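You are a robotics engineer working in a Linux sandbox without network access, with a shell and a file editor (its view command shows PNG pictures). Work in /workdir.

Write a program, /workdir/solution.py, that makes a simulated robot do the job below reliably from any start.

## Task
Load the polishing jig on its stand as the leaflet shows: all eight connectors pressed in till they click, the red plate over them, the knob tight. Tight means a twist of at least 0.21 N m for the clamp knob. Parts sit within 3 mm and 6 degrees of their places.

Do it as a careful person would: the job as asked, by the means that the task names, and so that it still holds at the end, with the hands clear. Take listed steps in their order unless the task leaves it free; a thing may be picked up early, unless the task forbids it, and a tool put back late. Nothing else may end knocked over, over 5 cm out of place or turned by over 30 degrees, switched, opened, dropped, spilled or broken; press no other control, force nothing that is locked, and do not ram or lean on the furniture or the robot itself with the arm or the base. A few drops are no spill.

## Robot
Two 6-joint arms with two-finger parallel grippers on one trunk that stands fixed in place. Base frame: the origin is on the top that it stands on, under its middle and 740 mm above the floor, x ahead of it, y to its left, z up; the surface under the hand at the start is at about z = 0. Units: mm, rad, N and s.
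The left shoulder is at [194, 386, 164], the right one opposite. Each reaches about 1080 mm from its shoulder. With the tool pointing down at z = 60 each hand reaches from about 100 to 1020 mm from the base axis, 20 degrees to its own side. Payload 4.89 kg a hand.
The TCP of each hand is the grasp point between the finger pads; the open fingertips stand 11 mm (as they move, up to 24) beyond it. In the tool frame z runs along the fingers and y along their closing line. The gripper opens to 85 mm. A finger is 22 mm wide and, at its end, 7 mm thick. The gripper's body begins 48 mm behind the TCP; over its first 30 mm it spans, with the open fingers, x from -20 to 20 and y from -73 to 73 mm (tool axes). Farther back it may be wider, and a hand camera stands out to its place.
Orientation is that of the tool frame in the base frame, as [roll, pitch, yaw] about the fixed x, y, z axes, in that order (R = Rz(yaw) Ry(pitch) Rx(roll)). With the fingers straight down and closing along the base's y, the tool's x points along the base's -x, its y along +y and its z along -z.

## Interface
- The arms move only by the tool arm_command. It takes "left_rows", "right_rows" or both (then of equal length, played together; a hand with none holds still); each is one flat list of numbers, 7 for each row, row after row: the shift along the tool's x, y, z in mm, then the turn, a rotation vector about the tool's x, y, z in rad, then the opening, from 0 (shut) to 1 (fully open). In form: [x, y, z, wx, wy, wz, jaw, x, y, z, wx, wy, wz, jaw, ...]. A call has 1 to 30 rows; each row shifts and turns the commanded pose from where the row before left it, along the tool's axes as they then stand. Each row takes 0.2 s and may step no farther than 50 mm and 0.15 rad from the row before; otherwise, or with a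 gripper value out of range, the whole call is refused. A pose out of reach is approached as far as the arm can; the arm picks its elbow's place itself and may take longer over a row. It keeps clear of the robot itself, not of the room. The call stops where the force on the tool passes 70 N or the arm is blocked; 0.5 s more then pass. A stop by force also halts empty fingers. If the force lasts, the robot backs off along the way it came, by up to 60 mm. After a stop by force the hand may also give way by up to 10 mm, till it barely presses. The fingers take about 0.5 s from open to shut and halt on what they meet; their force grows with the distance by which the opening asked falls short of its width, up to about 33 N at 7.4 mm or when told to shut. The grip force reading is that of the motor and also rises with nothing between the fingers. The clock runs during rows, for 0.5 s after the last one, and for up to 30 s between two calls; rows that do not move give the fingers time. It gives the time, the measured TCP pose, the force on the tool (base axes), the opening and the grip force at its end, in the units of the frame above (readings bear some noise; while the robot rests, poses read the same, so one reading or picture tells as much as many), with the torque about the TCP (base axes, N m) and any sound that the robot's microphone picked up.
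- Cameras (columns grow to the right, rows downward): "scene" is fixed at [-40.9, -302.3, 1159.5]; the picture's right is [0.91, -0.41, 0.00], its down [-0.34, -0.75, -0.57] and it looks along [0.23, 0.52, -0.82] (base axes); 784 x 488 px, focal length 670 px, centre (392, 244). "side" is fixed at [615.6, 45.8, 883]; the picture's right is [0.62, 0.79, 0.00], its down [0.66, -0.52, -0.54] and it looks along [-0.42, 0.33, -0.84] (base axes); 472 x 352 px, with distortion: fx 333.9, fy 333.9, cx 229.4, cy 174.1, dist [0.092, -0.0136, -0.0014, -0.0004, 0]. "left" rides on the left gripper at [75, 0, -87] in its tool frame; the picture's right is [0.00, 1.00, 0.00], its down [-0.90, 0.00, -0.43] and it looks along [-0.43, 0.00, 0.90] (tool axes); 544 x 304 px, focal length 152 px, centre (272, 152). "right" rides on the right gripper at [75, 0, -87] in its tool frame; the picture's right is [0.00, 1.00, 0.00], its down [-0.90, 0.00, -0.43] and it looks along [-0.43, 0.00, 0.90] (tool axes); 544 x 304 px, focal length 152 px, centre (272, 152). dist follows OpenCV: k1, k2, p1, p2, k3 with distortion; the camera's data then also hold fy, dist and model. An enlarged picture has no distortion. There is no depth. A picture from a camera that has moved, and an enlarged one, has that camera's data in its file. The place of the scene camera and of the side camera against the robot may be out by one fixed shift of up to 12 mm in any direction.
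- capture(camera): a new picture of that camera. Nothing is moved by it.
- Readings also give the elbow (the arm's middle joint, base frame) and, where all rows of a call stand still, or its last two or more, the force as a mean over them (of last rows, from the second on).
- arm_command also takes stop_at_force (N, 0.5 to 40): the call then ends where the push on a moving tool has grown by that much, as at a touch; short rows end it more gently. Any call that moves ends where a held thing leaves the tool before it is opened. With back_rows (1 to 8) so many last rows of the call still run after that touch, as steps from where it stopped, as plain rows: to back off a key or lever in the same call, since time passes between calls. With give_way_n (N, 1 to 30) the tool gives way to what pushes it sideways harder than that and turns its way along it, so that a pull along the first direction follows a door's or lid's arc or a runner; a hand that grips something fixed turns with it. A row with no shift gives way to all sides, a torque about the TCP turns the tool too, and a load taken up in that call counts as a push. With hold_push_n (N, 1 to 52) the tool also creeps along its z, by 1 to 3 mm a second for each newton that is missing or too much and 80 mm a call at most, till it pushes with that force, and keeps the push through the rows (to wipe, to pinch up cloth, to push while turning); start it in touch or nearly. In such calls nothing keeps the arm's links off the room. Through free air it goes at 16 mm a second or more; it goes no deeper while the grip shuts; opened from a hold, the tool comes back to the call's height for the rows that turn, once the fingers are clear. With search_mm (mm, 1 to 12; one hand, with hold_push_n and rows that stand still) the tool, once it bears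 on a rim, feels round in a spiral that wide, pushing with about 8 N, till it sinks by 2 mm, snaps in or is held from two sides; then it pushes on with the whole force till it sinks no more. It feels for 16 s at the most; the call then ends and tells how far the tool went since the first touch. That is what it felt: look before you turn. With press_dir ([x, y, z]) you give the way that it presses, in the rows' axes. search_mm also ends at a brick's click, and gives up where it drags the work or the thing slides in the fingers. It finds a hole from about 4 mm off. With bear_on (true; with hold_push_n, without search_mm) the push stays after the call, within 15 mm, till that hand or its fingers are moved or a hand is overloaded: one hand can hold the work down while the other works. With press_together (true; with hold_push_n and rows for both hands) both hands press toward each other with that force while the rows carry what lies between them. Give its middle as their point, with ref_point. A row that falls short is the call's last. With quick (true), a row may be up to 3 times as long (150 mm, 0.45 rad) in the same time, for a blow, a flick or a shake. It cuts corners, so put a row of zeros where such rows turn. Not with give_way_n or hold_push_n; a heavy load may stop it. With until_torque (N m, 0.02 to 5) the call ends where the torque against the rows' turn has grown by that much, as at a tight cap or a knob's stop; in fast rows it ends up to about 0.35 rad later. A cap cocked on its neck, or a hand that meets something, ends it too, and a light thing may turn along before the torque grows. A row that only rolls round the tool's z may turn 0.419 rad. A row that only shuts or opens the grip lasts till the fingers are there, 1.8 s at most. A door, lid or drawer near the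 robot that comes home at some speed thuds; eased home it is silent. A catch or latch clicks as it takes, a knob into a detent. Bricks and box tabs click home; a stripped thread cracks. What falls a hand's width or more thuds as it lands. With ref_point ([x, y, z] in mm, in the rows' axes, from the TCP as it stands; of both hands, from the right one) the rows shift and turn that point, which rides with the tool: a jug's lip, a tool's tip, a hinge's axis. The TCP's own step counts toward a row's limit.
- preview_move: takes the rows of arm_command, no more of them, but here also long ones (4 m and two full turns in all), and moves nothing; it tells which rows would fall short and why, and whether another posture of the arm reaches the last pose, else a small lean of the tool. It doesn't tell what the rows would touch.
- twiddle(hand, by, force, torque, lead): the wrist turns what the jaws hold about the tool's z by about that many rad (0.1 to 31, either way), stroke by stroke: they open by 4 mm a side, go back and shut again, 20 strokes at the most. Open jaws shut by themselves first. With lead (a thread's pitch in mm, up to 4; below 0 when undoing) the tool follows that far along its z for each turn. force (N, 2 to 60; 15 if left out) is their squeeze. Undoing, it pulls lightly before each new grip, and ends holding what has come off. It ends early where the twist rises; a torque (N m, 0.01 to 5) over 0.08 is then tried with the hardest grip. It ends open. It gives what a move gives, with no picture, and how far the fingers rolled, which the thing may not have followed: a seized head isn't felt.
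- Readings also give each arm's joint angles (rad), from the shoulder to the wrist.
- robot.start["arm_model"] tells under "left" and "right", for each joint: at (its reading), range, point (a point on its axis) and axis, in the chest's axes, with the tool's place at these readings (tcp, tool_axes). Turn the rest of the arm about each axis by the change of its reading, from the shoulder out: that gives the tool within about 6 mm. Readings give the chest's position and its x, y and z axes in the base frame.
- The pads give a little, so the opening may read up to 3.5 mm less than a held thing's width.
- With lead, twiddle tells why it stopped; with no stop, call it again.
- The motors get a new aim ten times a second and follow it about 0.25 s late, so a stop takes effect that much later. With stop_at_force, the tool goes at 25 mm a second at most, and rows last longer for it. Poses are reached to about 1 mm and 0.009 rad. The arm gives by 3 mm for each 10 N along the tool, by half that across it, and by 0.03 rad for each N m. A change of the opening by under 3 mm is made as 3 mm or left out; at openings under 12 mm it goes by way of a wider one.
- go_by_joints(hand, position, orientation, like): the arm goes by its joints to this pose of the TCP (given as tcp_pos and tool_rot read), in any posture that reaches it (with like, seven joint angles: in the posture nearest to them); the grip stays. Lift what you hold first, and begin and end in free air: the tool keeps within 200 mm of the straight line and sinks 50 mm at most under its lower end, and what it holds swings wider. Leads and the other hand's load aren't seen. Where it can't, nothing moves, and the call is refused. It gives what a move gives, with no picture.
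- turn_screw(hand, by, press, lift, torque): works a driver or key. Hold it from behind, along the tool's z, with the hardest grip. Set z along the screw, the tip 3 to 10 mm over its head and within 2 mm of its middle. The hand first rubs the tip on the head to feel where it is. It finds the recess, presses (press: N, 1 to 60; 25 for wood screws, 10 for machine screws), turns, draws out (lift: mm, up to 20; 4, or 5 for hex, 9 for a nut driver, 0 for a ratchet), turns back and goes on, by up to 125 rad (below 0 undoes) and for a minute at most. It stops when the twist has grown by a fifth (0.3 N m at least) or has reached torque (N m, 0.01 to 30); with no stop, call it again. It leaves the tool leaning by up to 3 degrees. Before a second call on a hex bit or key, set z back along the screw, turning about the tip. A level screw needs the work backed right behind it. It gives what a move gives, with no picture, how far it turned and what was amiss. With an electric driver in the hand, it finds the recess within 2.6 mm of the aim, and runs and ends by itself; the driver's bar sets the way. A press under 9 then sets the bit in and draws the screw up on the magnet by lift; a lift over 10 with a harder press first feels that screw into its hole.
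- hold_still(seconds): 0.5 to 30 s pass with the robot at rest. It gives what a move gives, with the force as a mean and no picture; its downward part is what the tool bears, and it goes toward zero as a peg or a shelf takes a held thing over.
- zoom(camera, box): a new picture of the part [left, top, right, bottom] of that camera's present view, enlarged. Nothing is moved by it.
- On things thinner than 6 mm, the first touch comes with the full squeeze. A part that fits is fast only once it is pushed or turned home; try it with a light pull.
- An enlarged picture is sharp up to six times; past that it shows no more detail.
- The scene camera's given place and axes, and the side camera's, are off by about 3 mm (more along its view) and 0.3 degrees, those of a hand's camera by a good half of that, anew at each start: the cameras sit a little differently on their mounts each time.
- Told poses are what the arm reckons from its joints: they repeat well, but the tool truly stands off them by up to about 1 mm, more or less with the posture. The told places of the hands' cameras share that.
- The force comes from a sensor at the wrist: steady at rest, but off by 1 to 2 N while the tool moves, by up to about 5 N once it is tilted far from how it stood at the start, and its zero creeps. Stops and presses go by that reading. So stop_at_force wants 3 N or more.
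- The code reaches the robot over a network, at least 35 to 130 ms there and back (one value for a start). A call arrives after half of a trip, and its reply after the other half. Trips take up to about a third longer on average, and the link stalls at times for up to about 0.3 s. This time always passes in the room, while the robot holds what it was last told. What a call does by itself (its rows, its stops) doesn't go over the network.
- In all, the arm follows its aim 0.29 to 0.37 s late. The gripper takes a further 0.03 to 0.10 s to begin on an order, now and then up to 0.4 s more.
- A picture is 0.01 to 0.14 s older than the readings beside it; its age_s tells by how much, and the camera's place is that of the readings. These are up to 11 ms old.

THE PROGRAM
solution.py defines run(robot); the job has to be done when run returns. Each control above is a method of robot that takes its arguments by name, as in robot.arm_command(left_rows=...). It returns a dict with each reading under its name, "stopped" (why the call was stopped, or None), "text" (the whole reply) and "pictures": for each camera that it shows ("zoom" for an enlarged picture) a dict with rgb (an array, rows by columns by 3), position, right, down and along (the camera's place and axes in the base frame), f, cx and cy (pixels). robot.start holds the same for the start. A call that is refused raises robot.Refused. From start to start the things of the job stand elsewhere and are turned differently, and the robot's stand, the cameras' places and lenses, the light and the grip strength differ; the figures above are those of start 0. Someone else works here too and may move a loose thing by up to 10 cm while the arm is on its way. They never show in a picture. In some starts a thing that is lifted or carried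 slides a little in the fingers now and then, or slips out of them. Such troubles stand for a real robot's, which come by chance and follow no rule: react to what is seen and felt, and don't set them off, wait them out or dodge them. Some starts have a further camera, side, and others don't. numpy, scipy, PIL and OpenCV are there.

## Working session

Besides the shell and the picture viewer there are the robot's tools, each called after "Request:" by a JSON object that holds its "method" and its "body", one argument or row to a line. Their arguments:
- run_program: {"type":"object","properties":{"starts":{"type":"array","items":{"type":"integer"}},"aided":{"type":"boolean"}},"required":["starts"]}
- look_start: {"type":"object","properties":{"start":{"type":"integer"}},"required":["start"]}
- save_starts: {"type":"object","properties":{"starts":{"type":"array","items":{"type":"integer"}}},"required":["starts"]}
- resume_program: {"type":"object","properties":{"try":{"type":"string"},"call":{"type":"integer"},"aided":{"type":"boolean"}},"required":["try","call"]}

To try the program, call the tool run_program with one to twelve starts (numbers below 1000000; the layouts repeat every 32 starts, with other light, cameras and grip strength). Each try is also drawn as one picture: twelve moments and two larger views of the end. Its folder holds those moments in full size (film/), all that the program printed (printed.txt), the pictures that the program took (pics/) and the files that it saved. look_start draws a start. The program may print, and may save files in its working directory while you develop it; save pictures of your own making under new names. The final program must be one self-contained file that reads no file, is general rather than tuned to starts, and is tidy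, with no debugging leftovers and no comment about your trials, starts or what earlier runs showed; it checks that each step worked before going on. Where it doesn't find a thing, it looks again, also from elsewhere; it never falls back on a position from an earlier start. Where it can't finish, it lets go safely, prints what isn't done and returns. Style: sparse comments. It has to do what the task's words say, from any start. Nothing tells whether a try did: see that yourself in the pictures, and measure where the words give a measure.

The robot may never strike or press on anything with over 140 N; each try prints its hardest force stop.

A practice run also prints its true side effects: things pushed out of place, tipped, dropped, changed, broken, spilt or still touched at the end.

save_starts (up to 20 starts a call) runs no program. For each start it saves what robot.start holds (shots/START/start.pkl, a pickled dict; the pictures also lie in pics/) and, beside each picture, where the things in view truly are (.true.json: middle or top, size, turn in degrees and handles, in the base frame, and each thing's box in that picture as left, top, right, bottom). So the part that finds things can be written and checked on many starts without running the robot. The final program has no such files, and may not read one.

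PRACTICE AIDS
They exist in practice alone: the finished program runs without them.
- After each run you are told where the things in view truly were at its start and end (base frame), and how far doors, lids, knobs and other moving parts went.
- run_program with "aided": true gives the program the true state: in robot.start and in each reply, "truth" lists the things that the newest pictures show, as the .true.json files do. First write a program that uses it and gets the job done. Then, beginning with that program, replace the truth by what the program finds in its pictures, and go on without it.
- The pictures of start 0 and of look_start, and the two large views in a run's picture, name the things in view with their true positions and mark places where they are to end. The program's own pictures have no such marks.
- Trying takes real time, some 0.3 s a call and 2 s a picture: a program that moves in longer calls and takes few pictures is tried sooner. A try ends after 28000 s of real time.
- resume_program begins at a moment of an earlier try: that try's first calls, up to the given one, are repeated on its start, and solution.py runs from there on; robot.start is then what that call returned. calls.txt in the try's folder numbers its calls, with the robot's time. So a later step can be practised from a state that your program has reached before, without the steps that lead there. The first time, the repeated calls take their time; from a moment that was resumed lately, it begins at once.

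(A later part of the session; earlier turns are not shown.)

```bash
cd /workdir && ls && wc -l src/*.py && cat build.sh && cat src/00_head.py src/10_shapes.py src/15_parts.py
```

```text
__pycache__
build.sh
exp1.py
exp2.py
exp3.py
exp4.py
out
pics
runs
shim.py
shots
solution.py
src
start0
tools
   78 src/00_head.py
   83 src/10_shapes.py
   43 src/15_parts.py
  165 src/20_fit.py
  122 src/30_find.py
  115 src/35_loose.py
  342 src/40_hand.py
  122 src/50_plan.py
  193 src/60_bench.py
  150 src/62_handling.py
  140 src/65_stray.py
  215 src/70_job.py
 1768 total
#!/bin/bash
# build.sh [final]
cd /workdir
if [ "$1" = final ]; then cat src/*.py | grep -v '# dbg$' > solution.py; else cat src/*.py tools/dbg.py $1 > solution.py; fi
python3 -m py_compile solution.py
"""Loads the polishing jig: jig on its stand, eight connectors, the red plate, the knob."""
from dataclasses import dataclass
from functools import cached_property, lru_cache
from itertools import product

import cv2
import numpy as np
from scipy.ndimage import distance_transform_edt
from scipy.optimize import least_squares
from scipy.spatial.transform import Rotation
from scipy.special import expit

PI = np.pi
inv, norm = np.linalg.inv, np.linalg.norm


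def wrap(angle, period=2 * PI):
    return (angle + period / 2) % period - period / 2


def turn(vector):
    return Rotation.from_rotvec(vector).as_matrix()


def pose(position, rotation=np.eye(3)):
    T = np.eye(4)
    T[:3, :3], T[:3, 3] = rotation, position
    return T


def upright(x, y, z, yaw=0.0):
    return pose([x, y, z], turn([0, 0, yaw]))


def downward(x, y, z, yaw, lean=0.0):
    """A tool pose with the fingers down, then leant about their closing line, camera side up."""
    return pose([x, y, z], turn([0, 0, yaw]) @ turn([PI, 0, 0]) @ turn([0, lean, 0]))


def angles_of(tool):
    return np.arctan2(tool[0, 1], -tool[1, 1]), np.arctan2(tool[2, 0], -tool[2, 2])


def apply(T, points):
    return np.asarray(points, float) @ T[:3, :3].T + T[:3, 3]


def yaw_of(T):
    return np.arctan2(T[1, 0], T[0, 0])


def tilt_of(T):
    return np.arccos(min(1.0, abs(T[2, 2])))


def nudged(T, step):
    """T shifted by step[:3] and turned about its own origin by step[3:], in the outer axes."""
    return pose(T[:3, 3] + step[:3], turn(step[3:]) @ T[:3, :3])


def shifted(T, x=0.0, y=0.0, z=0.0):
    return pose(T[:3, 3] + [x, y, z], T[:3, :3])


def step_between(A, B):
    return np.r_[B[:3, 3] - A[:3, 3], Rotation.from_matrix(B[:3, :3] @ A[:3, :3].T).as_rotvec()]


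def gap(A, B):
    return norm(A[:2, 3] - B[:2, 3])


class Failed(Exception):
    pass


class Setback(Failed):
    """Something went wrong that another try may mend."""


# ---------------------------------------------------------------- shapes

MAT, DARK, METAL, WHITE, RED, BLUE, BLACK, UNKNOWN, HOLE = range(9)
COLOURS = np.array([[115, 160, 135], [55, 55, 60], [150, 150, 150], [210, 210, 205],
                    [190, 45, 40], [40, 75, 170], [10, 10, 10], [0, 0, 0]], float)


def box(sx, sy, z0, z1, colour, at=(0, 0)):
    ring = np.array([[1, 1], [-1, 1], [-1, -1], [1, -1]]) * [sx / 2, sy / 2] + at
    return np.c_[ring, np.full(4, z0)], np.c_[ring, np.full(4, z1)], colour


def rod(diameter, z0, z1, colour, at=(0, 0), top=None):
    n = 12 if diameter < 12 else 24 if diameter < 50 else 48
    angles = np.arange(n) * 2 * PI / n
    ring = np.c_[np.cos(angles), np.sin(angles)] / (1 + np.cos(PI / n))
    return (np.c_[ring * diameter + at, np.full(n, z0)],
            np.c_[ring * (top or diameter) + at, np.full(n, z1)], colour)


def spread(ends, spacing):
    along = ends[:, 1] - ends[:, 0]
    length = norm(along, axis=1)
    count = np.maximum(1, np.round(length / spacing)).astype(int)
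    edge = np.repeat(np.arange(len(ends)), count)
    share = np.concatenate([(np.arange(n) + 0.5) / n for n in count])
    return ends[edge, 0] + along[edge] * share[:, None], (along / length[:, None])[edge]


class Shape:
    """Convex solids of one colour each; those coloured HOLE are cut out of the others."""

    def __init__(self, *solids):
        normals, offsets, self.first, ends, faces, rims = [], [], [], [], [], []
        for low, high, colour in solids:
            n, k = len(low), len(normals)
            self.first.append(k)
            sides = np.cross(np.roll(low, -1, 0) - low, high - low)
            sides /= norm(sides, axis=1)[:, None]
            normals += [*sides, [0, 0, -1], [0, 0, 1]]
            offsets += [*(sides * low).sum(1), -low[0, 2], high[0, 2]]
            for i in range(n):
                j = (i + 1) % n
                ends += [(low[i], low[j]), (high[i], high[j]), (low[j], high[j])]
                faces += [(k + i, k + n), (k + i, k + n + 1), (k + i, k + j)]
                rims += [colour == HOLE] * 3
        self.normals, self.offsets = np.array(normals, float), np.array(offsets, float)
        self.ends, self.faces, self.rims = np.array(ends), np.array(faces), np.array(rims)
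        self.colours = np.array([s[2] for s in solids])
        self.corners = self.ends[:, 0]

    @cached_property
    def skeleton(self):
        """Points along the edges, about 2 mm apart."""
        points = spread(self.ends[~self.rims], 2)[0]
        return points[np.unique(np.rint(points / 1.5), axis=0, return_index=True)[1]]

    def distance(self, points):
        """How near the nearest of the points comes; below 0 inside."""
        outside = np.maximum.reduceat(self.normals @ points.T - self.offsets[:, None], self.first)
        return outside[self.colours != HOLE].min(initial=np.inf)

    def cast(self, eye, rays):
        """Depth and colour of the first surface along each ray."""
        slope = rays @ self.normals.T + 1e-12
        depth = (self.offsets - self.normals @ eye) / slope
        enter = np.maximum.reduceat(np.where(slope < 0, depth, -np.inf), self.first, axis=1)
        leave = np.minimum.reduceat(np.where(slope > 0, depth, np.inf), self.first, axis=1)
        solid = self.colours != HOLE
        start = enter[:, solid]
        for h in np.flatnonzero(~solid):
            inside = (enter[:, [h]] <= start + 1e-3) & (start < leave[:, [h]])
            start = np.where(inside, leave[:, [h]], start)
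        start = np.where((start < leave[:, solid] - 1e-3) & (start > 0), start, np.inf)
        return start.min(1), self.colours[solid][start.argmin(1)]

    def outline(self, eye, spacing):
        """Points on the edges that may bound a colour as seen from eye, with their directions."""
        facing = self.normals @ eye > self.offsets
        turning = facing[self.faces[:, 0]] != facing[self.faces[:, 1]]
        return spread(self.ends[turning | self.rims], spacing)


# ---------------------------------------------------------------- the parts

EIGHT = tuple(range(8))
PORTS = [(40 * np.cos(k * PI / 4), 40 * np.sin(k * PI / 4)) for k in EIGHT]
SOCKETS = [(x, y) for y in (24, -24) for x in (-45, -15, 15, 45)]
STAND_FLOOR, STAND_TOP = 22.0, 30.3
PORT_FLOOR, PORT_TOP, POST_TOP, STUD_TOP = 8.0, 18.0, 33.0, 69.0
SOCKET_FLOOR, SOCKET_TOP = 16.0, 25.0
FERRULE, BODY, CONNECTOR_LENGTH = 2.8, 25.0, 55.0
HUB_TOP, KNOB_TOP, PITCH = 22.0, 20.3, 1.25


def connector_solids(at=(0, 0), z=0.0):
    return [box(9, 7.7, z + FERRULE, z + BODY, BLUE, at),
            rod(7.1, z + BODY, z + CONNECTOR_LENGTH, BLUE, at, top=3.5)]


@lru_cache
def jig_with(filled):
    # The jig's polished sides mirror the mat, so only its top face makes an outline.
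    return Shape(box(120, 104, 7.5, PORT_FLOOR, METAL), rod(18, PORT_FLOOR, POST_TOP, METAL),
                 rod(8, POST_TOP, STUD_TOP, METAL),
                 *[box(15.4, 14.4, PORT_FLOOR, PORT_TOP, DARK, p) for p in PORTS],
                 *[box(9.4, 8.4, PORT_FLOOR, PORT_TOP, HOLE, PORTS[k]) for k in EIGHT if k not in filled],
                 *[solid for k in filled for solid in connector_solids(PORTS[k], PORT_FLOOR)])


@lru_cache
def holder_with(filled):
    return Shape(box(131.6, 87.8, 0, 15.5, WHITE),
                 *[box(16, 14.6, 15.5, SOCKET_TOP, WHITE, p) for p in SOCKETS],
                 *[solid for k in filled for solid in connector_solids(SOCKETS[k], SOCKET_FLOOR)])


STAND = Shape(box(175.3, 126.6, 0, 6, DARK), box(131.4, 115.6, 6, STAND_TOP, DARK),
              box(121.2, 105.2, STAND_FLOOR, STAND_TOP, HOLE))
PLATE = Shape(rod(102, 0, 4.2, RED), rod(28, 4.2, HUB_TOP, RED),
              *[rod(9.8, 0, 4.2, HOLE, p) for p in PORTS])
KNOB = Shape(rod(30.4, 6.7, KNOB_TOP, DARK), rod(20, 0, 6.7, DARK),
             rod(10.2, KNOB_TOP - 0.1, KNOB_TOP + 0.02, BLACK))
CONNECTOR = Shape(*connector_solids())
```

```bash
cd /workdir && cat src/20_fit.py src/30_find.py
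```

```text
# ---------------------------------------------------------------- pictures

class View:
    """A picture with its camera; blind lists the (shape, pose) that hide parts of it."""

    def __init__(self, picture, frame=None, blind=()):
        self.rgb, self.blind = picture["rgb"], list(blind)
        self.f, self.centre = picture["f"], np.array([picture["cx"], picture["cy"]])
        self.frame = told_frame(picture) if frame is None else frame
        self.size = np.array(self.rgb.shape[1::-1])
        self.smooth = cv2.GaussianBlur(self.rgb.astype(np.float32), (0, 0), 0.8)

    @cached_property
    def maps(self):
        return colour_maps(self.rgb)

    @property
    def eye(self):
        return self.frame[:3, 3]

    def project(self, points):
        local = apply(inv(self.frame), points)
        return self.centre + self.f * local[..., :2] / np.maximum(local[..., 2:], 1e-3)

    def rays(self, pixels):
        local = np.c_[(pixels - self.centre) / self.f, np.ones(len(pixels))]
        return local @ self.frame[:3, :3].T

    def shows(self, pixels, margin=0):
        return ((pixels > margin) & (pixels < self.size - margin)).all(-1)

    def sample(self, pixels, image=None):
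        grid = np.clip(pixels - 0.5, -9, 9999).astype(np.float32)
        return cv2.remap(self.smooth if image is None else image, grid[..., 0], grid[..., 1],
                         cv2.INTER_LINEAR, borderMode=cv2.BORDER_REPLICATE)

    def expected(self, pixels, things):
        """The colour that things, standing on the mat, would give at each pixel."""
        rays = self.rays(pixels)
        nearest, seen = np.full(len(rays), np.inf), np.full(len(rays), MAT)
        for shape, T in [*things, *self.blind]:
            depth, colour = shape.cast(apply(inv(T), self.eye), rays @ T[:3, :3])
            seen = np.where(depth < nearest, colour, seen)
            nearest = np.minimum(depth, nearest)
        return seen, nearest


def told_frame(picture):
    axes = np.c_[picture["right"], picture["down"], picture["along"]]
    return pose(picture["position"], Rotation.from_matrix(axes).as_matrix())


STEP = 0.5


class Edges:
    """Where a shape should show colour borders in a view, and the picture's contrast across them."""

    def __init__(self, view, shape, T, others, reach):
        scale = view.f / apply(inv(view.frame), T[:3, 3])[2]
        points, along = shape.outline(apply(inv(T), view.eye), 5 / scale)
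        pixels = view.project(apply(T, points))
        tangent = view.project(apply(T, points + 0.1 * along)) - pixels
        stretch = norm(tangent, axis=1)
        normal = tangent[:, ::-1] * [1, -1] / (stretch[:, None] + 1e-9)
        keep = view.shows(pixels, 4) & (stretch > 0.02 * scale)
        points, pixels, normal = points[keep], pixels[keep], normal[keep]

        across = np.array([-2, -0.1, 0.1, 2])[:, None, None]
        seen, depth = view.expected((pixels + across * normal).reshape(-1, 2), [(shape, T), *others])
        seen, depth = seen.reshape(4, -1), depth.reshape(4, -1)
        own = apply(inv(view.frame), apply(T, points))[:, 2]
        keep = ((seen[0] == seen[1]) & (seen[2] == seen[3]) & (seen[1] != seen[2])
                & (seen != UNKNOWN).all(0) & (depth[1:3].min(0) > own - 1.5))
        self.view, self.points, self.normal = view, points[keep], normal[keep]
        self.pixels, self.sides = pixels[keep], seen[1:3, keep].T

        change = COLOURS[self.sides[:, 1]] - COLOURS[self.sides[:, 0]]
        black = (self.sides == DARK).any(1, keepdims=True)
        weight = change - np.where(black, 0.5, 0.85) * change.mean(1, keepdims=True)
        weight /= (weight * change).sum(1, keepdims=True)
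        self.half = int(max(3, reach * scale) / STEP)
        offsets = np.arange(-self.half - 2, self.half + 3) * STEP
        grid = self.pixels[:, None] + offsets[:, None] * self.normal[:, None]
        aside = self.normal[:, None, ::-1] * [1, -1]
        self.contrast = np.zeros((len(grid), 2 * self.half + 1))
        self.brighter = np.zeros(len(grid))
        if len(grid):
            colour = sum(view.sample(grid + k * aside) for k in (-1.5, 0, 1.5)) / 3
            rise = colour[:, 4:] - colour[:, :-4]
            self.contrast = np.einsum("nkc,nc->nk", rise, weight)
            self.brighter = np.tanh(rise[:, self.half].mean(1) / 10)

    def shift(self, T):
        return ((self.view.project(apply(T, self.points)) - self.pixels) * self.normal).sum(1)

    def slopes(self, T, axes):
        steps = np.diag([0.1] * 3 + [1e-3] * 3)[axes]
        return np.stack([self.shift(nudged(T, s)) / s.sum() for s in steps], 1)

    def peaks(self):
        """The offset in pixels of the strongest border across each point, and whether it is clear."""
        n = np.arange(len(self.contrast))
        best = self.contrast[:, 1:-1].argmax(1) + 1
        a, b, c = (self.contrast[n, best + k] for k in (-1, 0, 1))
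        fine = np.clip(0.5 * (a - c) / np.minimum(a - 2 * b + c, -1e-9), -1, 1)
        return (best + fine - self.half) * STEP, (b > 0.07) & (b >= a) & (b >= c)


@dataclass
class Fit:
    T: np.ndarray
    score: float
    count: int


def fit(views, shape, T, others=(), reach=5.0, swing=0.1, loose=(3, 3, 1, 0, 0, 0.3)):
    """Moves a shape onto its edges in the views, searching reach mm and swing rad round T.

    loose gives how far each of the six ways to move is to be expected (0: not at all);
    score is the share of the shape's edges that were found in the end.
    """
    loose = np.array(loose, float)
    if reach:
        T = coarse_fit(views, shape, T, others, reach, swing)
    start, axes = T, np.flatnonzero(loose)
    score, count = 0.0, 0
    for width in (2.0, 1.2, 0.8, 0.6):
        edges = [Edges(view, shape, T, others, 0.8) for view in views]
        count = sum(len(e.points) for e in edges)
        if count < 12:
            return Fit(T, 0.0, count)
        offset, clear = (np.concatenate(x) for x in zip(*(e.peaks() for e in edges)))
        # The last unknown is how far bright areas bleed into dark ones.
        slopes = np.vstack([np.c_[e.slopes(T, axes), e.brighter] for e in edges])
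        moved = step_between(start, T)
        prior = np.diag(1 / np.r_[loose[axes], 0.3] ** 2)
        step = np.zeros(len(axes) + 1)
        for _ in range(5):
            weight = clear / (1 + ((offset - slopes @ step) / width) ** 2) ** 2
            step = np.linalg.solve(slopes.T * weight @ slopes + prior,
                                   slopes.T * weight @ offset - prior @ np.r_[moved[axes], 0])
        T = nudged(T, np.eye(6)[:, axes] @ step[:-1])
        score = np.mean(clear & (np.abs(offset - slopes @ step) < 1.2))
    return Fit(T, float(score), count)


def coarse_fit(views, shape, T, others, reach, swing):
    """The shift in x and y and the turn about z, on a grid, that put the most edges on borders."""
    radius = np.abs(shape.corners[:, :2]).max()
    shifts = np.linspace(-reach, reach, 21)
    swings = np.linspace(-swing, swing, 2 * int(min(7, swing * radius / 0.7)) + 1)
    swings -= swings.mean()
    grid = np.stack(np.meshgrid(shifts, shifts, swings), -1).reshape(-1, 3)
    votes = -1e-3 * np.abs(grid).sum(1)
    for view in views:
        edges = Edges(view, shape, T, others, 1.5 * reach + swing * radius)
        if len(edges.points):
            strength = cv2.blur(np.clip(edges.contrast, 0, 0.25), (5, 1))
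            index = np.rint(edges.slopes(T, [0, 1, 5]) @ grid.T / STEP).astype(int) + edges.half
            votes += np.take_along_axis(strength, np.clip(index, 0, 2 * edges.half), 1).sum(0)
    dx, dy, dyaw = grid[votes.argmax()]
    return nudged(T, np.array([dx, dy, 0, 0, 0, dyaw]))


# ---------------------------------------------------------------- spotting parts from afar

def ramp(x, low, high):
    return np.clip((x - low) / (high - low), 0, 1)


def colour_maps(rgb):
    """How much each pixel looks like each material, with the mat as the reference for the light."""
    image = cv2.GaussianBlur(rgb.astype(np.float32), (0, 0), 0.6) + 4
    r, g, b = cv2.split(image)
    green = (g > 1.15 * r) & (g < 2.2 * r) & (g > 0.95 * b) & (g > 70)
    usual = np.median(image[green], 0) if green.mean() > 0.01 else COLOURS[MAT]
    small = cv2.resize(np.dstack([image, np.ones_like(g)]) * green[..., None], None,
                       fx=1 / 8, fy=1 / 8, interpolation=cv2.INTER_AREA)
    small = cv2.GaussianBlur(small, (0, 0), 7)
    local = (small[..., :3] + 0.02 * usual) / (small[..., 3:] + 0.02)
    image = image / cv2.resize(local, g.shape[::-1]) * COLOURS[MAT]
    r, g, b = np.moveaxis(np.log(image), 2, 0)
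    light = image.mean(2) / COLOURS[MAT].mean()
    red = ramp(r - g, 0.25, 0.6)
    blue = ramp(b - g, 0.15, 0.4) * ramp(b - r, 0.4, 0.7)
    mat = ramp(g - r, 0.1, 0.22) * ramp(g - b, -0.03, 0.06) * ramp(light, 0.4, 0.55)
    grey = np.clip(1 - red - blue - mat, 0, 1)
    maps = dict(mat=mat, red=red, blue=blue, grey=grey, dark=grey * ramp(-light, -1.0, -0.7),
                pale=grey * ramp(light, 0.7, 1.0), shade=np.log(light),
                tint=ramp(image @ [-0.5, -0.5, 1], 22, 62))
    return {name: m.astype(np.float32) for name, m in maps.items()}


def circle(radius, n=16, phase=0.0):
    angles = np.arange(n) * 2 * PI / n + phase
    return radius * np.c_[np.cos(angles), np.sin(angles)]


def patch(sx, sy, n=7):
    x, y = np.meshgrid(np.linspace(-sx / 2, sx / 2, n), np.linspace(-sy / 2, sy / 2, n))
    return np.c_[x.ravel(), y.ravel()]


def border(sx, sy, n=9):
    points = patch(sx, sy, n)
    return points[(np.abs(points) > [sx / 2 - 0.01, sy / 2 - 0.01]).any(1)]


@dataclass
class Part:
    """clues: (map, height, points that should have it, points that shouldn't, worst, best)."""
    name: str
    shape: Shape
    radius: float
    period: float
    yaws: int
    clues: list


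NOWHERE = np.zeros((0, 2))
AROUND_PORTS = np.vstack([p + border(11, 10, 3) for p in np.array(PORTS)])
PARTS = {part.name: part for part in [
    Part("stand", STAND, 108, PI, 24, [
        ("dark", 15, patch(160, 110), NOWHERE, 0.4, 0.95),
        ("dark", 12, border(164, 114), border(192, 144), 0.2, 0.9),
        ("mat", 10, border(204, 156), NOWHERE, 0.0, 0.7)]),
    Part("jig", jig_with(()), 80, PI, 24, [
        ("grey", 8, patch(108, 92), NOWHERE, 0.5, 0.9),
        ("mat", 8, border(132, 116), border(110, 94), 0.1, 0.9),
        ("shade", 14, np.vstack([circle(42, 8, PI / 8), circle(22, 8)]), AROUND_PORTS, 0.03, 0.4)]),
    Part("holder", holder_with(EIGHT), 80, PI, 24, [
        ("pale", 15, np.vstack([patch(120, 8), border(122, 78)]), NOWHERE, 0.2, 0.7),
        ("blue", 36, np.array(SOCKETS), NOWHERE, -0.3, 0.6),
        ("mat", 10, border(150, 106), border(122, 78), 0.1, 0.8)]),
    Part("plate", PLATE, 52, PI / 4, 1, [
        ("red", 4, np.vstack([circle(15), circle(30), circle(46)]), circle(58), 0.4, 0.9),
        ("mat", 2, circle(64), NOWHERE, 0.0, 0.7)]),
    Part("knob", KNOB, 16, 2 * PI, 1, [
        ("dark", 14, np.vstack([circle(5, 6), circle(11)]), NOWHERE, 0.5, 0.95),
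        ("shade", 12, circle(23), circle(9), 0.2, 0.8),
        ("mat", 12, circle(26), NOWHERE, 0.1, 0.8)])]}
CELL = 2.5


def plan_grid(low, high, cell):
    xs, ys = (np.arange(a, b, cell) for a, b in zip(low, high))
    return np.stack(np.meshgrid(xs, ys), -1)


def flatten(view, image, grid, z):
    """An image of the view, laid on the level plane at height z; also where the view covers it."""
    pixels = view.project(np.dstack([grid, np.full(grid.shape[:2], z)]))
    return view.sample(pixels, image), view.shows(pixels)


def stencil(plus, minus, yaw):
    half = int(norm(np.vstack([plus, minus]), axis=1).max() / CELL) + 1
    kernel = np.zeros((2 * half + 1,) * 2, np.float32)
    for points, sign in ((plus, 1), (minus, -1)):
        i, j = (np.rint(points @ turn([0, 0, yaw])[:2, :2].T / CELL).astype(int) + half).T
        np.add.at(kernel, (j, i), sign / max(1, len(points)))
    return kernel


def spot(view, part, low, high, most=3):
    """The likeliest places (score, pose) of a part on the bench between two corners."""
    grid = plan_grid(np.array(low) - part.radius, np.array(high) + part.radius, CELL)
    layers = []
    for name, z, *rest in part.clues:
        layer, covered = flatten(view, view.maps[name], grid, z)
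        layers.append((layer * covered, *rest))
    yaws = np.arange(part.yaws) * part.period / part.yaws
    scores = np.ones((len(yaws), *grid.shape[:2]), np.float32)
    for score, yaw in zip(scores, yaws):
        for layer, plus, minus, worst, best in layers:
            value = cv2.filter2D(layer, -1, stencil(plus, minus, yaw), borderType=cv2.BORDER_CONSTANT)
            score *= ramp(value, worst, best) + 0.1 * ramp(value, best, 2 * best - worst)
    top = scores.max(0) * ((grid >= low) & (grid <= high)).all(2)
    found = []
    while len(found) < most and top.max() > 0.03:
        j, i = np.unravel_index(top.argmax(), top.shape)
        found.append((float(top[j, i]), upright(*grid[j, i], 0, yaws[scores[:, j, i].argmax()])))
        top[norm(grid - grid[j, i], axis=2) < max(40, part.radius)] = 0
    return found
```

```bash
cd /workdir && cat src/35_loose.py src/40_hand.py
```

```text
# ---------------------------------------------------------------- a connector that lies astray

BODY_MIDDLE = pose([0, 0, 14])
STANDING = 0.12


def beyond(view, pixels, T):
    """How far the pixels lie outside the silhouette of a connector at T, in mm."""
    gaps = []
    for low, high, _ in connector_solids():
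        corners = view.project(apply(T, np.vstack([low, high])))
        ring = corners[cv2.convexHull(corners.astype(np.float32), returnPoints=False).ravel()]
        normals = (np.roll(ring, -1, 0) - ring)[:, ::-1] * [1, -1]
        normals /= norm(normals, axis=1)[:, None] + 1e-9
        gaps.append((pixels @ normals.T - (ring * normals).sum(1)).max(1))
    return np.min(gaps, 0) * apply(inv(view.frame), T[:3, 3])[2] / view.f


class OddBlue:
    """The blue in a view that the known connectors don't account for."""

    def __init__(self, view, connectors, things):
        self.view, self.things = view, things
        self.pixels = plan_grid((0.5, 0.5), view.size, 1)
        self.known = np.zeros(self.pixels.shape[:2], bool)
        for T in connectors:
            near = self.around(T, 45)
            self.known[near] |= beyond(view, self.pixels[near], T) < 2.5
        self.blue = view.maps["tint"] * ~self.known

    def around(self, T, radius):
        middle = apply(T, [0, 0, CONNECTOR_LENGTH / 2])
        scale = self.view.f / max(50, apply(inv(self.view.frame), middle)[2])
        return norm(self.pixels - self.view.project(middle), axis=2) < radius * scale

    def blobs(self):
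        """Where each patch of blue would lie if it were a little above the bench."""
        _, _, stats, middles = cv2.connectedComponentsWithStats((self.blue > 0.4).astype(np.uint8))
        rays = self.view.rays(middles[1:] + 0.5)
        depth = (20 - self.view.eye[2]) / np.minimum(rays[:, 2], -1e-3)
        area = stats[1:, cv2.CC_STAT_AREA] * (depth / self.view.f) ** 2
        return (self.view.eye + rays * depth[:, None])[(area > 25) & (area < 1200)]

    def at(self, points):
        pixels = self.view.project(points)
        return self.view.sample(pixels, cv2.GaussianBlur(self.blue + np.float32(0.3) * self.known, (0, 0), 4)) * self.view.shows(pixels)

    def evidence(self, T, margin):
        """The pixels round a connector at T that can tell about it, and their blue."""
        near = self.around(T, 45) & ~self.known
        near[::2] = False
        pixels, blue = self.pixels[near], self.blue[near]
        near = beyond(self.view, pixels, T) < margin
        pixels, blue = pixels[near], blue[near]
        own = self.view.expected(pixels, [(CONNECTOR, T)])
        hidden = (own[0] != MAT) & (self.view.expected(pixels, self.things)[1] <= own[1])
        return pixels[~hidden | (blue > 0.5)], blue[~hidden | (blue > 0.5)]


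def pointing(axis):
    """A turn that takes z to the axis and keeps y level."""
    return turn([0, 0, np.arctan2(axis[1], axis[0])]) @ turn([0, np.arccos(np.clip(axis[2], -1, 1)), 0])


def fit_silhouette(sights, T, widths):
    """Moves a connector onto the blue, with edges of these softnesses in turn; the score is the overlap."""
    for width in widths:
        seen = [(sight.view, *sight.evidence(T, 4 + 6 * width)) for sight in sights]
        blue, middle = np.concatenate([s[2] for s in seen]), T @ BODY_MIDDLE

        def moved(step):
            return nudged(middle, step * [1, 1, 1, 0.05, 0.05, 0.05]) @ inv(BODY_MIDDLE)

        def cover(step):
            return np.concatenate([expit(-beyond(view, pixels, moved(step)) / width) for view, pixels, _ in seen])

        step = least_squares(lambda s: np.r_[cover(s - 1) - blue, 0.1 * (s - 1)], np.ones(6), diff_step=0.02, max_nfev=12).x - 1
        T, model = moved(step), cover(step)
    return Fit(T, np.minimum(model, blue).sum() / (np.maximum(model, blue).sum() + 1), int(blue.sum()))


def fit_stray(sights, near):
    """The pose of a connector close to a point, from views of it from several sides."""
    level = plan_grid(near[:2] - 40, near[:2] + 40, 2).reshape(-1, 2)
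    points = np.stack([np.c_[level, np.full(len(level), z)] for z in range(3, 70, 2)])
    votes = np.prod([sight.at(points) + 0.1 for sight in sights], 0)
    votes *= 1 - norm(level - near[:2], axis=1) / 150
    middle = points.reshape(-1, 3)[votes.argmax()]
    axes = np.array([[*heading * np.sin(tilt), np.cos(tilt)]
                     for tilt in np.arange(0, 2.2, PI / 16) for heading in circle(1, 1 + int(36 * np.sin(tilt)))])
    lines = middle + np.linspace(-8, 36, 12)[:, None] * axes[:, None]
    axis = axes[np.prod([sight.at(lines) + 0.1 for sight in sights], 0).sum(1).argmax()]
    starts = [pose(middle + along * axis, pointing(way)) @ inv(BODY_MIDDLE)
              for along, way in ((0, axis), (20, -axis), (0, (0, 0, 1)))]
    best = max((fit_silhouette(sights, T, (1.5, 0.7)) for T in starts), key=lambda f: f.score)
    return max((fit_silhouette(sights, best.T @ upright(0, 0, 0, roll), (0.5, 0.25)) for roll in np.arange(4) * PI / 4),
               key=lambda f: f.score)


def settled(T, things):
    """A connector's pose with its faces level or upright, lowered or raised onto what lies under it."""
    if tilt_of(T) < STANDING and T[2, 2] > 0:
        T = upright(*apply(T, [0, 0, 14]) - [0, 0, 14], yaw_of(T))
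    else:
        T = pose(T[:3, 3], pointing(T[:3, 2]))
    along = np.arange(0, CONNECTOR_LENGTH + 1, 2.5)
    points = apply(T, along[:, None] * [0, 0, 1])
    points[:, 2] -= np.where(along <= BODY, 4.2, 2.8) * np.sin(tilt_of(T))
    gaps, eye = points[:, 2], points.mean(0) + [0, 0, 5000]
    for shape, P in things:
        depth = shape.cast(apply(inv(P), eye), (points - eye) @ P[:3, :3])[0]
        gaps = np.minimum(gaps, (depth - 1) * 5000)
    return shifted(T, z=-gaps.min()) if abs(gaps.min()) < 4 else T


# ---------------------------------------------------------------- the gripper

FULL_OPENING = 85.0
CAMERA_MOUNT = pose([75, 0, -87.4], turn([0, -np.arcsin(0.4303), 0]) @ turn([0, 0, PI / 2]))
# The gripper's solids are outlines in the tool's y and z, drawn out along its x.
SIDEWAYS = pose([0, 0, 0], np.array([[0, 0, 1], [1, 0, 0], [0, 1, 0]]))


def fingertips(opening):
    """How far the fingertips stand beyond the TCP."""
    return np.sqrt(57.15 ** 2 - (opening / 2 - 4.9) ** 2) - 32.6


def slab(outline, low, high, colour=UNKNOWN):
    ring = cv2.convexHull(np.array(outline, np.float32))[:, 0].astype(float)
    return (*(np.c_[ring, np.full(len(ring), z)] for z in (low, high)), colour)


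@lru_cache
def gripper(opening):
    y, z = opening / 2, fingertips(opening)
    knuckle = (62 + opening / 15, -61 - opening / 4)
    finger = [([(y, z), (y + 7, z), (y + 7, z - 37), (y, z - 37)], 11),
              ([(y + 7, z - 6), (y + 13, z - 6), (y + 13, z - 37), (y + 7, z - 37)], 7.5),
              ([(y + 1, z - 37), (y + 13, z - 37), (y + 27, z - 43), (y + 31, z - 52), (y + 1, z - 52)], 14),
              ([(y + 30, z - 47), (y + 20, z - 52), (30, -90), knuckle, (knuckle[0], -92)], 14),
              ([(y + 2, z - 39), (y + 14, z - 39), (20, -80), (7, -80)], 18)]
    palm = slab([(-20, -46), (20, -46), (41, -72), (38, -90), (-38, -90), (-41, -72)], -20, 20)
    return Shape(palm, box(80, 200, -40, 40, UNKNOWN, (0, -185)), box(56, 55, 40, 100, UNKNOWN, (0, -102)),
                 *[slab(np.multiply(outline, [side, 1]), -half, half)
                   for outline, half in finger for side in (1, -1)])


def pad_faces(opening):
    """The finger pads as the camera sees them, with the closing line as the shape's z."""
    tip, inner = fingertips(opening), opening / 2
    arc = 5 * np.array([[1, 0], [0.87, 0.5], [0.5, 0.87], [0, 1]]) + [6, tip - 5]
    outline = [*arc, *arc * [-1, 1], (11, tip - 37), (-11, tip - 37)]
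    return Shape(*[slab(outline, z, z + 6.5, DARK) for z in (inner, -inner - 6.5)],
                 *[box(22, 30, z, z + 24, UNKNOWN, (0, tip - 21)) for z in (inner + 6.5, -inner - 30.5)])


def clearance(tool, opening, things):
    """The least gap between the gripper and the things or the bench."""
    body, frame = gripper(opening), tool @ SIDEWAYS
    corners = apply(frame, body.corners)
    least = corners[:, 2].min()
    for shape, T in things:
        if gap(T, tool) < 220 + 100 * (tool[2, 2] > -0.7):
            points = shape.skeleton[shape.skeleton @ T[2, :3] + T[2, 3] > corners[:, 2].min() - 5]
            if len(points):
                least = min(least, body.distance(apply(inv(frame) @ T, points)),
                            shape.distance(apply(inv(T), corners[corners[:, 2] < 95])))
    return least


# ---------------------------------------------------------------- one arm

WRIST_OFFSET, WRIST_LINK, TOOL_LENGTH, STRETCHED = 134.0, 100.0, 242.0, 817.0
HOUSING_RADIUS, HOUSING_LENGTH = 86.0, 205.0
GIVE = np.array([0.15, 0.15, 0.33])
HIGH, SWING = 320.0, 0.145


@dataclass
class Load:
    """held is the part's pose in the tool's frame, home the tool's pose where it took the part."""
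    name: str
    grip: "Grip"
    held: np.ndarray
    home: np.ndarray


def housing_width(height):
    """How far the shoulder's housing stands out from its axis at a height above that axis."""
    return np.sqrt(np.maximum(0, HOUSING_RADIUS ** 2 - height ** 2))


class Hand:
    def __init__(self, robot, name):
        self.robot, self.name = robot, name
        model = robot.start["arm_model"][name]
        self.shoulder = np.array(model["point"][0]) + robot.start["chest position"]
        self.outward = np.sign(self.shoulder[1])
        self.lens = robot.start["pictures"][name]
        self.mount, self.calibration, self.camera_errors = CAMERA_MOUNT, 0.0, []
        self.sounds, self.load = [], None
        self.read(robot.start)
        self.aim, self.jaw = self.tcp, FULL_OPENING
        self.first_swing, self.most_swing = self.swing(self.tcp), PI

    def read(self, reply):
        rotation = Rotation.from_euler("xyz", reply[self.name + "_tool_rot"]).as_matrix()
        self.tcp = pose(reply[self.name + "_tcp_pos"], rotation)
        self.force = np.array(reply.get(self.name + "_mean force", reply[self.name + "_force"]))
        self.torque = np.array(reply[self.name + "_ft_torque"])
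        self.opening = reply[self.name + "_opening"]
        self.sounds += [str(reply["heard"])] if reply.get("heard") else []
        return reply

    # Reach

    def bearing(self, point):
        x, y = point[:2] - self.shoulder[:2]
        return wrap(np.arctan2(y, x) - self.outward * PI / 4) + self.outward * PI / 4

    def posture(self, T):
        """The wrist's distance and direction from the base, the arm's span, the last joint's angle
        and the height of the wrist's lower joint."""
        wrist = T[:3, 3] - TOOL_LENGTH * T[:3, 2]
        radius = max(norm(wrist[:2] - self.shoulder[:2]), WRIST_OFFSET)
        out = np.sqrt(radius ** 2 - WRIST_OFFSET ** 2)
        azimuth = self.bearing(wrist) + self.outward * np.arcsin(WRIST_OFFSET / radius)
        ahead = np.array([np.cos(azimuth), np.sin(azimuth), 0])
        link = T[:3, 2] @ ahead * np.array([0, 0, 1]) - T[2, 2] * ahead
        link /= norm(link)
        joint = wrist[2] - WRIST_LINK * link[2]
        span = np.hypot(out - WRIST_LINK * link @ ahead, joint - self.shoulder[2])
        return out, azimuth, span, np.arctan2(link @ T[:3, 1], -link @ T[:3, 0]), min(joint, wrist[2])

    def swing(self, T):
        return self.outward * self.posture(T)[1]

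    def mind(self, points):
        """Limits the outward swing, in which the shoulder's housing sweeps low over the bench."""
        x, y, z = (points - self.shoulder).T
        radius, width = np.hypot(x, y), housing_width(z)
        swings = self.outward * np.arctan2(y, x) + PI / 2 - np.arcsin(np.minimum(1, width / radius))
        self.most_swing = swings[(radius < HOUSING_LENGTH) & (width > 0)].min(initial=PI)

    def dodge(self, T):
        """T moved out as far as it takes for the load to clear the shoulder's housing."""
        if self.load is None:
            return T
        frame = upright(*self.shoulder, self.posture(T)[1])
        ahead, aside, up = apply(inv(frame) @ T @ self.load.held, self.load.grip.shape.skeleton).T
        lack = (housing_width(up) - ahead)[-self.outward * aside < HOUSING_LENGTH].max(initial=0)
        return shifted(T, *lack * frame[:3, 0])

    def strain(self, T):
        """How awkward a pose is for this arm; infinite where it is surely out of reach."""
        out, azimuth, span, roll, height = self.posture(T)
        if (out < 110 or span > STRETCHED - 6 or abs(roll) > 2.9 or height < 105
                or self.outward * azimuth > self.most_swing):
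            return np.inf
        cramped = 190 + 15 * np.cos(roll) + max(0, 75 - T[2, 3]) - out
        wrist = T[:2, 3] - TOOL_LENGTH * T[:2, 2]
        intruding = 400 - norm(wrist - self.shoulder[:2] * [1, -1])
        return norm(np.maximum(0, [cramped / 70, (span - 770) / 100, intruding / 70])) ** 2 + 0.01 * abs(roll)

    def route(self, A, B, keep_out=240.0, height=0.0):
        """Level waypoints from A to B that go round the base and keep the last joint in its range."""
        (yaw_a, lean_a), (yaw_b, lean_b) = angles_of(A), angles_of(B)
        (_, azimuth_a, _, roll_a, _), (_, azimuth_b, _, roll_b, _) = self.posture(A), self.posture(B)
        twist = azimuth_b - azimuth_a - roll_b + roll_a
        twist += wrap(yaw_b - yaw_a - twist)
        a, b = A[:2, 3] - self.shoulder[:2], B[:2, 3] - self.shoulder[:2]
        first, sweep = self.bearing(A[:3, 3]), self.bearing(B[:3, 3]) - self.bearing(A[:3, 3])
        z = max(A[2, 3], B[2, 3], height)
        count = int(min(20, 1 + max(norm(a - b) / 60, abs(twist) / 0.4, abs(sweep) / 0.25)))
        path = [shifted(A, z=z - A[2, 3])]
        for t in np.arange(1, count) / count:
            point = a + t * (b - a)
            bearing = first + t * sweep if abs(sweep) > 2 else first + wrap(np.arctan2(*point[::-1]) - first)
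            away = np.array([np.cos(bearing), np.sin(bearing)])
            T = downward(*self.shoulder[:2] + norm(point) * away, z, yaw_a + bearing - first + t * (twist - sweep),
                         np.clip(lean_a + t * (lean_b - lean_a), -0.65, 0.65))
            radius = (T[:2, 3] - TOOL_LENGTH * T[:2, 2] - self.shoulder[:2]) @ away
            path.append(shifted(T, *away * (np.clip(radius, keep_out, 940 - z / 2) - radius)))
        return path + [shifted(B, z=z - B[2, 3]), B]

    def preview(self, path):
        rows = np.ravel(self.rows(path, 1e4, 1.5)).tolist()
        return self.robot.preview_move(**{self.name + "_rows": rows})["text"]

    def can_follow(self, path):
        return "short" not in self.preview(path)

    def way_to(self, B, then=()):
        """A route that the arm can follow to B and on through the further poses, or None."""
        for keep_out, height in ((240, 0), (320, 0), (280, HIGH)):
            path = self.route(self.aim, B, keep_out, height)
            if max(map(self.swing, path)) > max(self.most_swing, self.swing(self.aim) + 0.01):
                continue
            text = self.preview([*path, *then])
            if "short" not in text:
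                return path
            note('    preview', self.name, B, len(path), text[:260])  # dbg
            if "no clear posture" in text:
                break
        return None

    def can_work(self, tool, part):
        """Whether the arm gets down to a pose from the travel height, with some play."""
        inward = self.shoulder[:2] - tool[:2, 3]
        play = 3 * inward / norm(inward)
        then = [shifted(tool, z=30), shifted(tool, *play, -4), shifted(tool, *-play)]
        return self.way_to(hover(tool, part), then) is not None

    # Moves

    def steps(self, path, step, swing):
        poses = [self.aim]
        for T in path:
            first, change = poses[-1], step_between(poses[-1], T)
            n = int(max(norm(change[:3]) / step, norm(change[3:]) / swing)) + 1
            poses += [nudged(first, change * i / n) for i in range(1, n + 1)]
        return poses

    def rows(self, path, step, swing):
        poses = self.steps(path, step, swing)
        return [[*step_between(np.eye(4), inv(A) @ B), self.jaw / FULL_OPENING] for A, B in zip(poses, poses[1:])]

    def play(self, path, step=40.0, **options):
        """Commands the poses in turn, whatever the tool meets; False if the call was stopped."""
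        rows = self.rows(path, step, SWING)
        for i in range(0, len(rows), 30):
            flat = np.ravel(rows[i:i + 30]).tolist()
            if self.read(self.robot.arm_command(**{self.name + "_rows": flat}, **options))["stopped"]:
                self.aim = self.tcp
                return False
        self.aim = path[-1]
        return True

    def move(self, *path, step=40.0, **options):
        """Goes through the poses in free air; False if it didn't arrive."""
        path = [self.dodge(T) for T in self.steps(path, step, SWING)[1:]]
        self.play(path, step, **options)
        miss = step_between(path[-1], self.tcp)
        arrived = norm(miss[:3]) < 2.5 and norm(miss[3:]) < 0.03
        self.aim = nudged(path[-1], 0.4 * miss) if arrived else self.tcp
        self.check_hold()
        return arrived

    def check_hold(self):
        if self.load and self.opening < 2:
            name, self.load = self.load.name, None
            raise Setback(f"the {name} slipped out of the fingers")

    def go(self, B):
        path = self.way_to(B)
        if path is None:
            raise Setback(f"the {self.name} arm can't get to its place")
        if not self.move(*path) and not (gap(self.tcp, self.dodge(B)) < 10 and self.move(B)):
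            nearest = np.argmin([norm(step_between(T, self.tcp)[:3]) for T in path])
            self.move(path[max(0, nearest - 1)], step=15)
            raise Setback(f"the {self.name} arm was held up")

    def rise(self, height, step=25.0):
        self.move(shifted(self.aim, z=max(0, height - self.aim[2, 3])), step=step)

    def keep_off(self, track):
        """Draws back from the other arm's track, swinging out no farther than it stood at first."""
        def room(T):
            return min(360, norm(track - T[:2, 3], axis=1).min())

        swings = np.linspace(0, np.clip(self.first_swing, 0, self.most_swing - 0.05), 4)
        rest = max((upright(*self.shoulder[:2], 0, self.outward * swing)
                    @ downward(out, -self.outward * WRIST_OFFSET, HIGH, PI)
                    for swing in swings for out in (270, 420, 570)), key=room)
        if self.tcp[2, 3] < HIGH - 40:
            self.rise(HIGH)
        if room(self.tcp) < room(rest) - 20:
            self.go(rest)

    def grip(self, opening):
        self.jaw, self.load = float(opening), None
        self.play([self.aim])

    def lower(self, goal):
        """Lowers the tool gently as far as goal, or till it just touches."""
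        if not (self.play([shifted(goal, z=10)], step=5, stop_at_force=5) and self.play([goal], step=1, stop_at_force=4)):
            self.play([shifted(goal, z=self.tcp[2, 3] + 0.7 - goal[2, 3])])
        self.check_hold()

    def rest(self):
        self.read(self.robot.hold_still(seconds=0.5))

    def press(self, goal, force, zero):
        """Lowers the tool to goal, giving way sideways, till it clicks or pushes with that force.

        zero is the force reading in free air. Gives the pose that the tool came to.
        """
        give = self.tcp[:3, :3] * GIVE @ self.tcp[:3, :3].T
        stalls, aside, sink = 0, np.zeros(2), 0.0
        start = shifted(goal, z=self.tcp[2, 3] - goal[2, 3])
        for _ in range(40):
            push, height = self.force - zero, self.tcp[2, 3]
            if self.clicked() or stalls == 2 or height < goal[2, 3] - 4:
                break
            aside += 0.12 * (push[:2] - np.clip(push[:2], -0.8, 0.8))
            sink += np.clip((force - push[2]) * give[2, 2], -3, 3)
            self.play([shifted(start, *aside - max(0, push[2]) * give[:2, 2], -sink)], step=3.1)
            self.check_hold()
            stuck = self.tcp[2, 3] > height - 0.3 and self.force[2] - zero[2] > 0.85 * force
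            stalls = stalls + 1 if stuck else 0
        reached = pose(self.tcp[:3, 3], goal[:3, :3])
        self.play([reached], step=4)
        return reached

    def clicked(self):
        return any("snap" in sound or "click" in sound for sound in self.sounds)

    # Pictures

    def lookout(self, radius, bearing, yaw=0.0):
        """A pose high over the bench, the camera facing away from the base unless turned by yaw."""
        return upright(*self.shoulder[:2], 0, bearing) @ downward(np.clip(radius, 290, 760), 0, HIGH - 20, PI + yaw)

    def look(self, points=None):
        """A picture from the hand, enlarged to the given points if any."""
        self.rest()
        if points is None:
            picture = self.robot.capture(camera=self.name)["pictures"][self.name]
        else:
            whole = View(self.lens, self.tcp @ self.mount)
            pixels = np.clip(whole.project(points), 0, whole.size)
            share = (np.ptp(pixels, axis=0) + 8) / whole.size
            half = whole.size / 2 * np.clip(share.max(), 1 / 6, 1)
            middle = np.clip((pixels.min(0) + pixels.max(0)) / 2, half, whole.size - half)
            crop = [int(round(v)) for v in (*(middle - half), *(middle + half))]
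            picture = self.robot.zoom(camera=self.name, box=crop)["pictures"]["zoom"]
        # The camera's told pose is steadier than the tool's, but off it by a fixed amount.
        told = told_frame(picture)
        self.camera_errors.append(step_between(told, self.tcp @ CAMERA_MOUNT))
        self.tcp = nudged(told, np.median(self.camera_errors, 0)) @ inv(CAMERA_MOUNT)
        return View(picture, self.tcp @ self.mount, [(gripper(round(self.opening)), self.tcp @ SIDEWAYS)])

    def calibrate(self):
        """Finds how the camera sits on the hand from where it sees the open fingers."""
        self.grip(FULL_OPENING)
        view = self.look(apply(self.tcp, [[11, 54, 18], [11, -54, -20], [-11, 0, 0]]))
        view.blind = []
        pads, T = pad_faces(self.opening), self.tcp @ pose([0, 0, 0], turn([PI / 2, 0, 0]))
        loose = (3, 3, 3, 0, 0, 0)
        tries = [fit([view], pads, shifted(T, z=z), (), 6, 0, loose) for z in (-4, -2, 0, 2, 4)]
        best = fit([view], pads, max(tries, key=lambda f: f.score).T, (), 0, 0, loose)
        if best.score > max(0.6, self.calibration):
            self.calibration = best.score
            self.mount = pose(-apply(inv(self.tcp), best.T[:3, 3])) @ self.mount
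```

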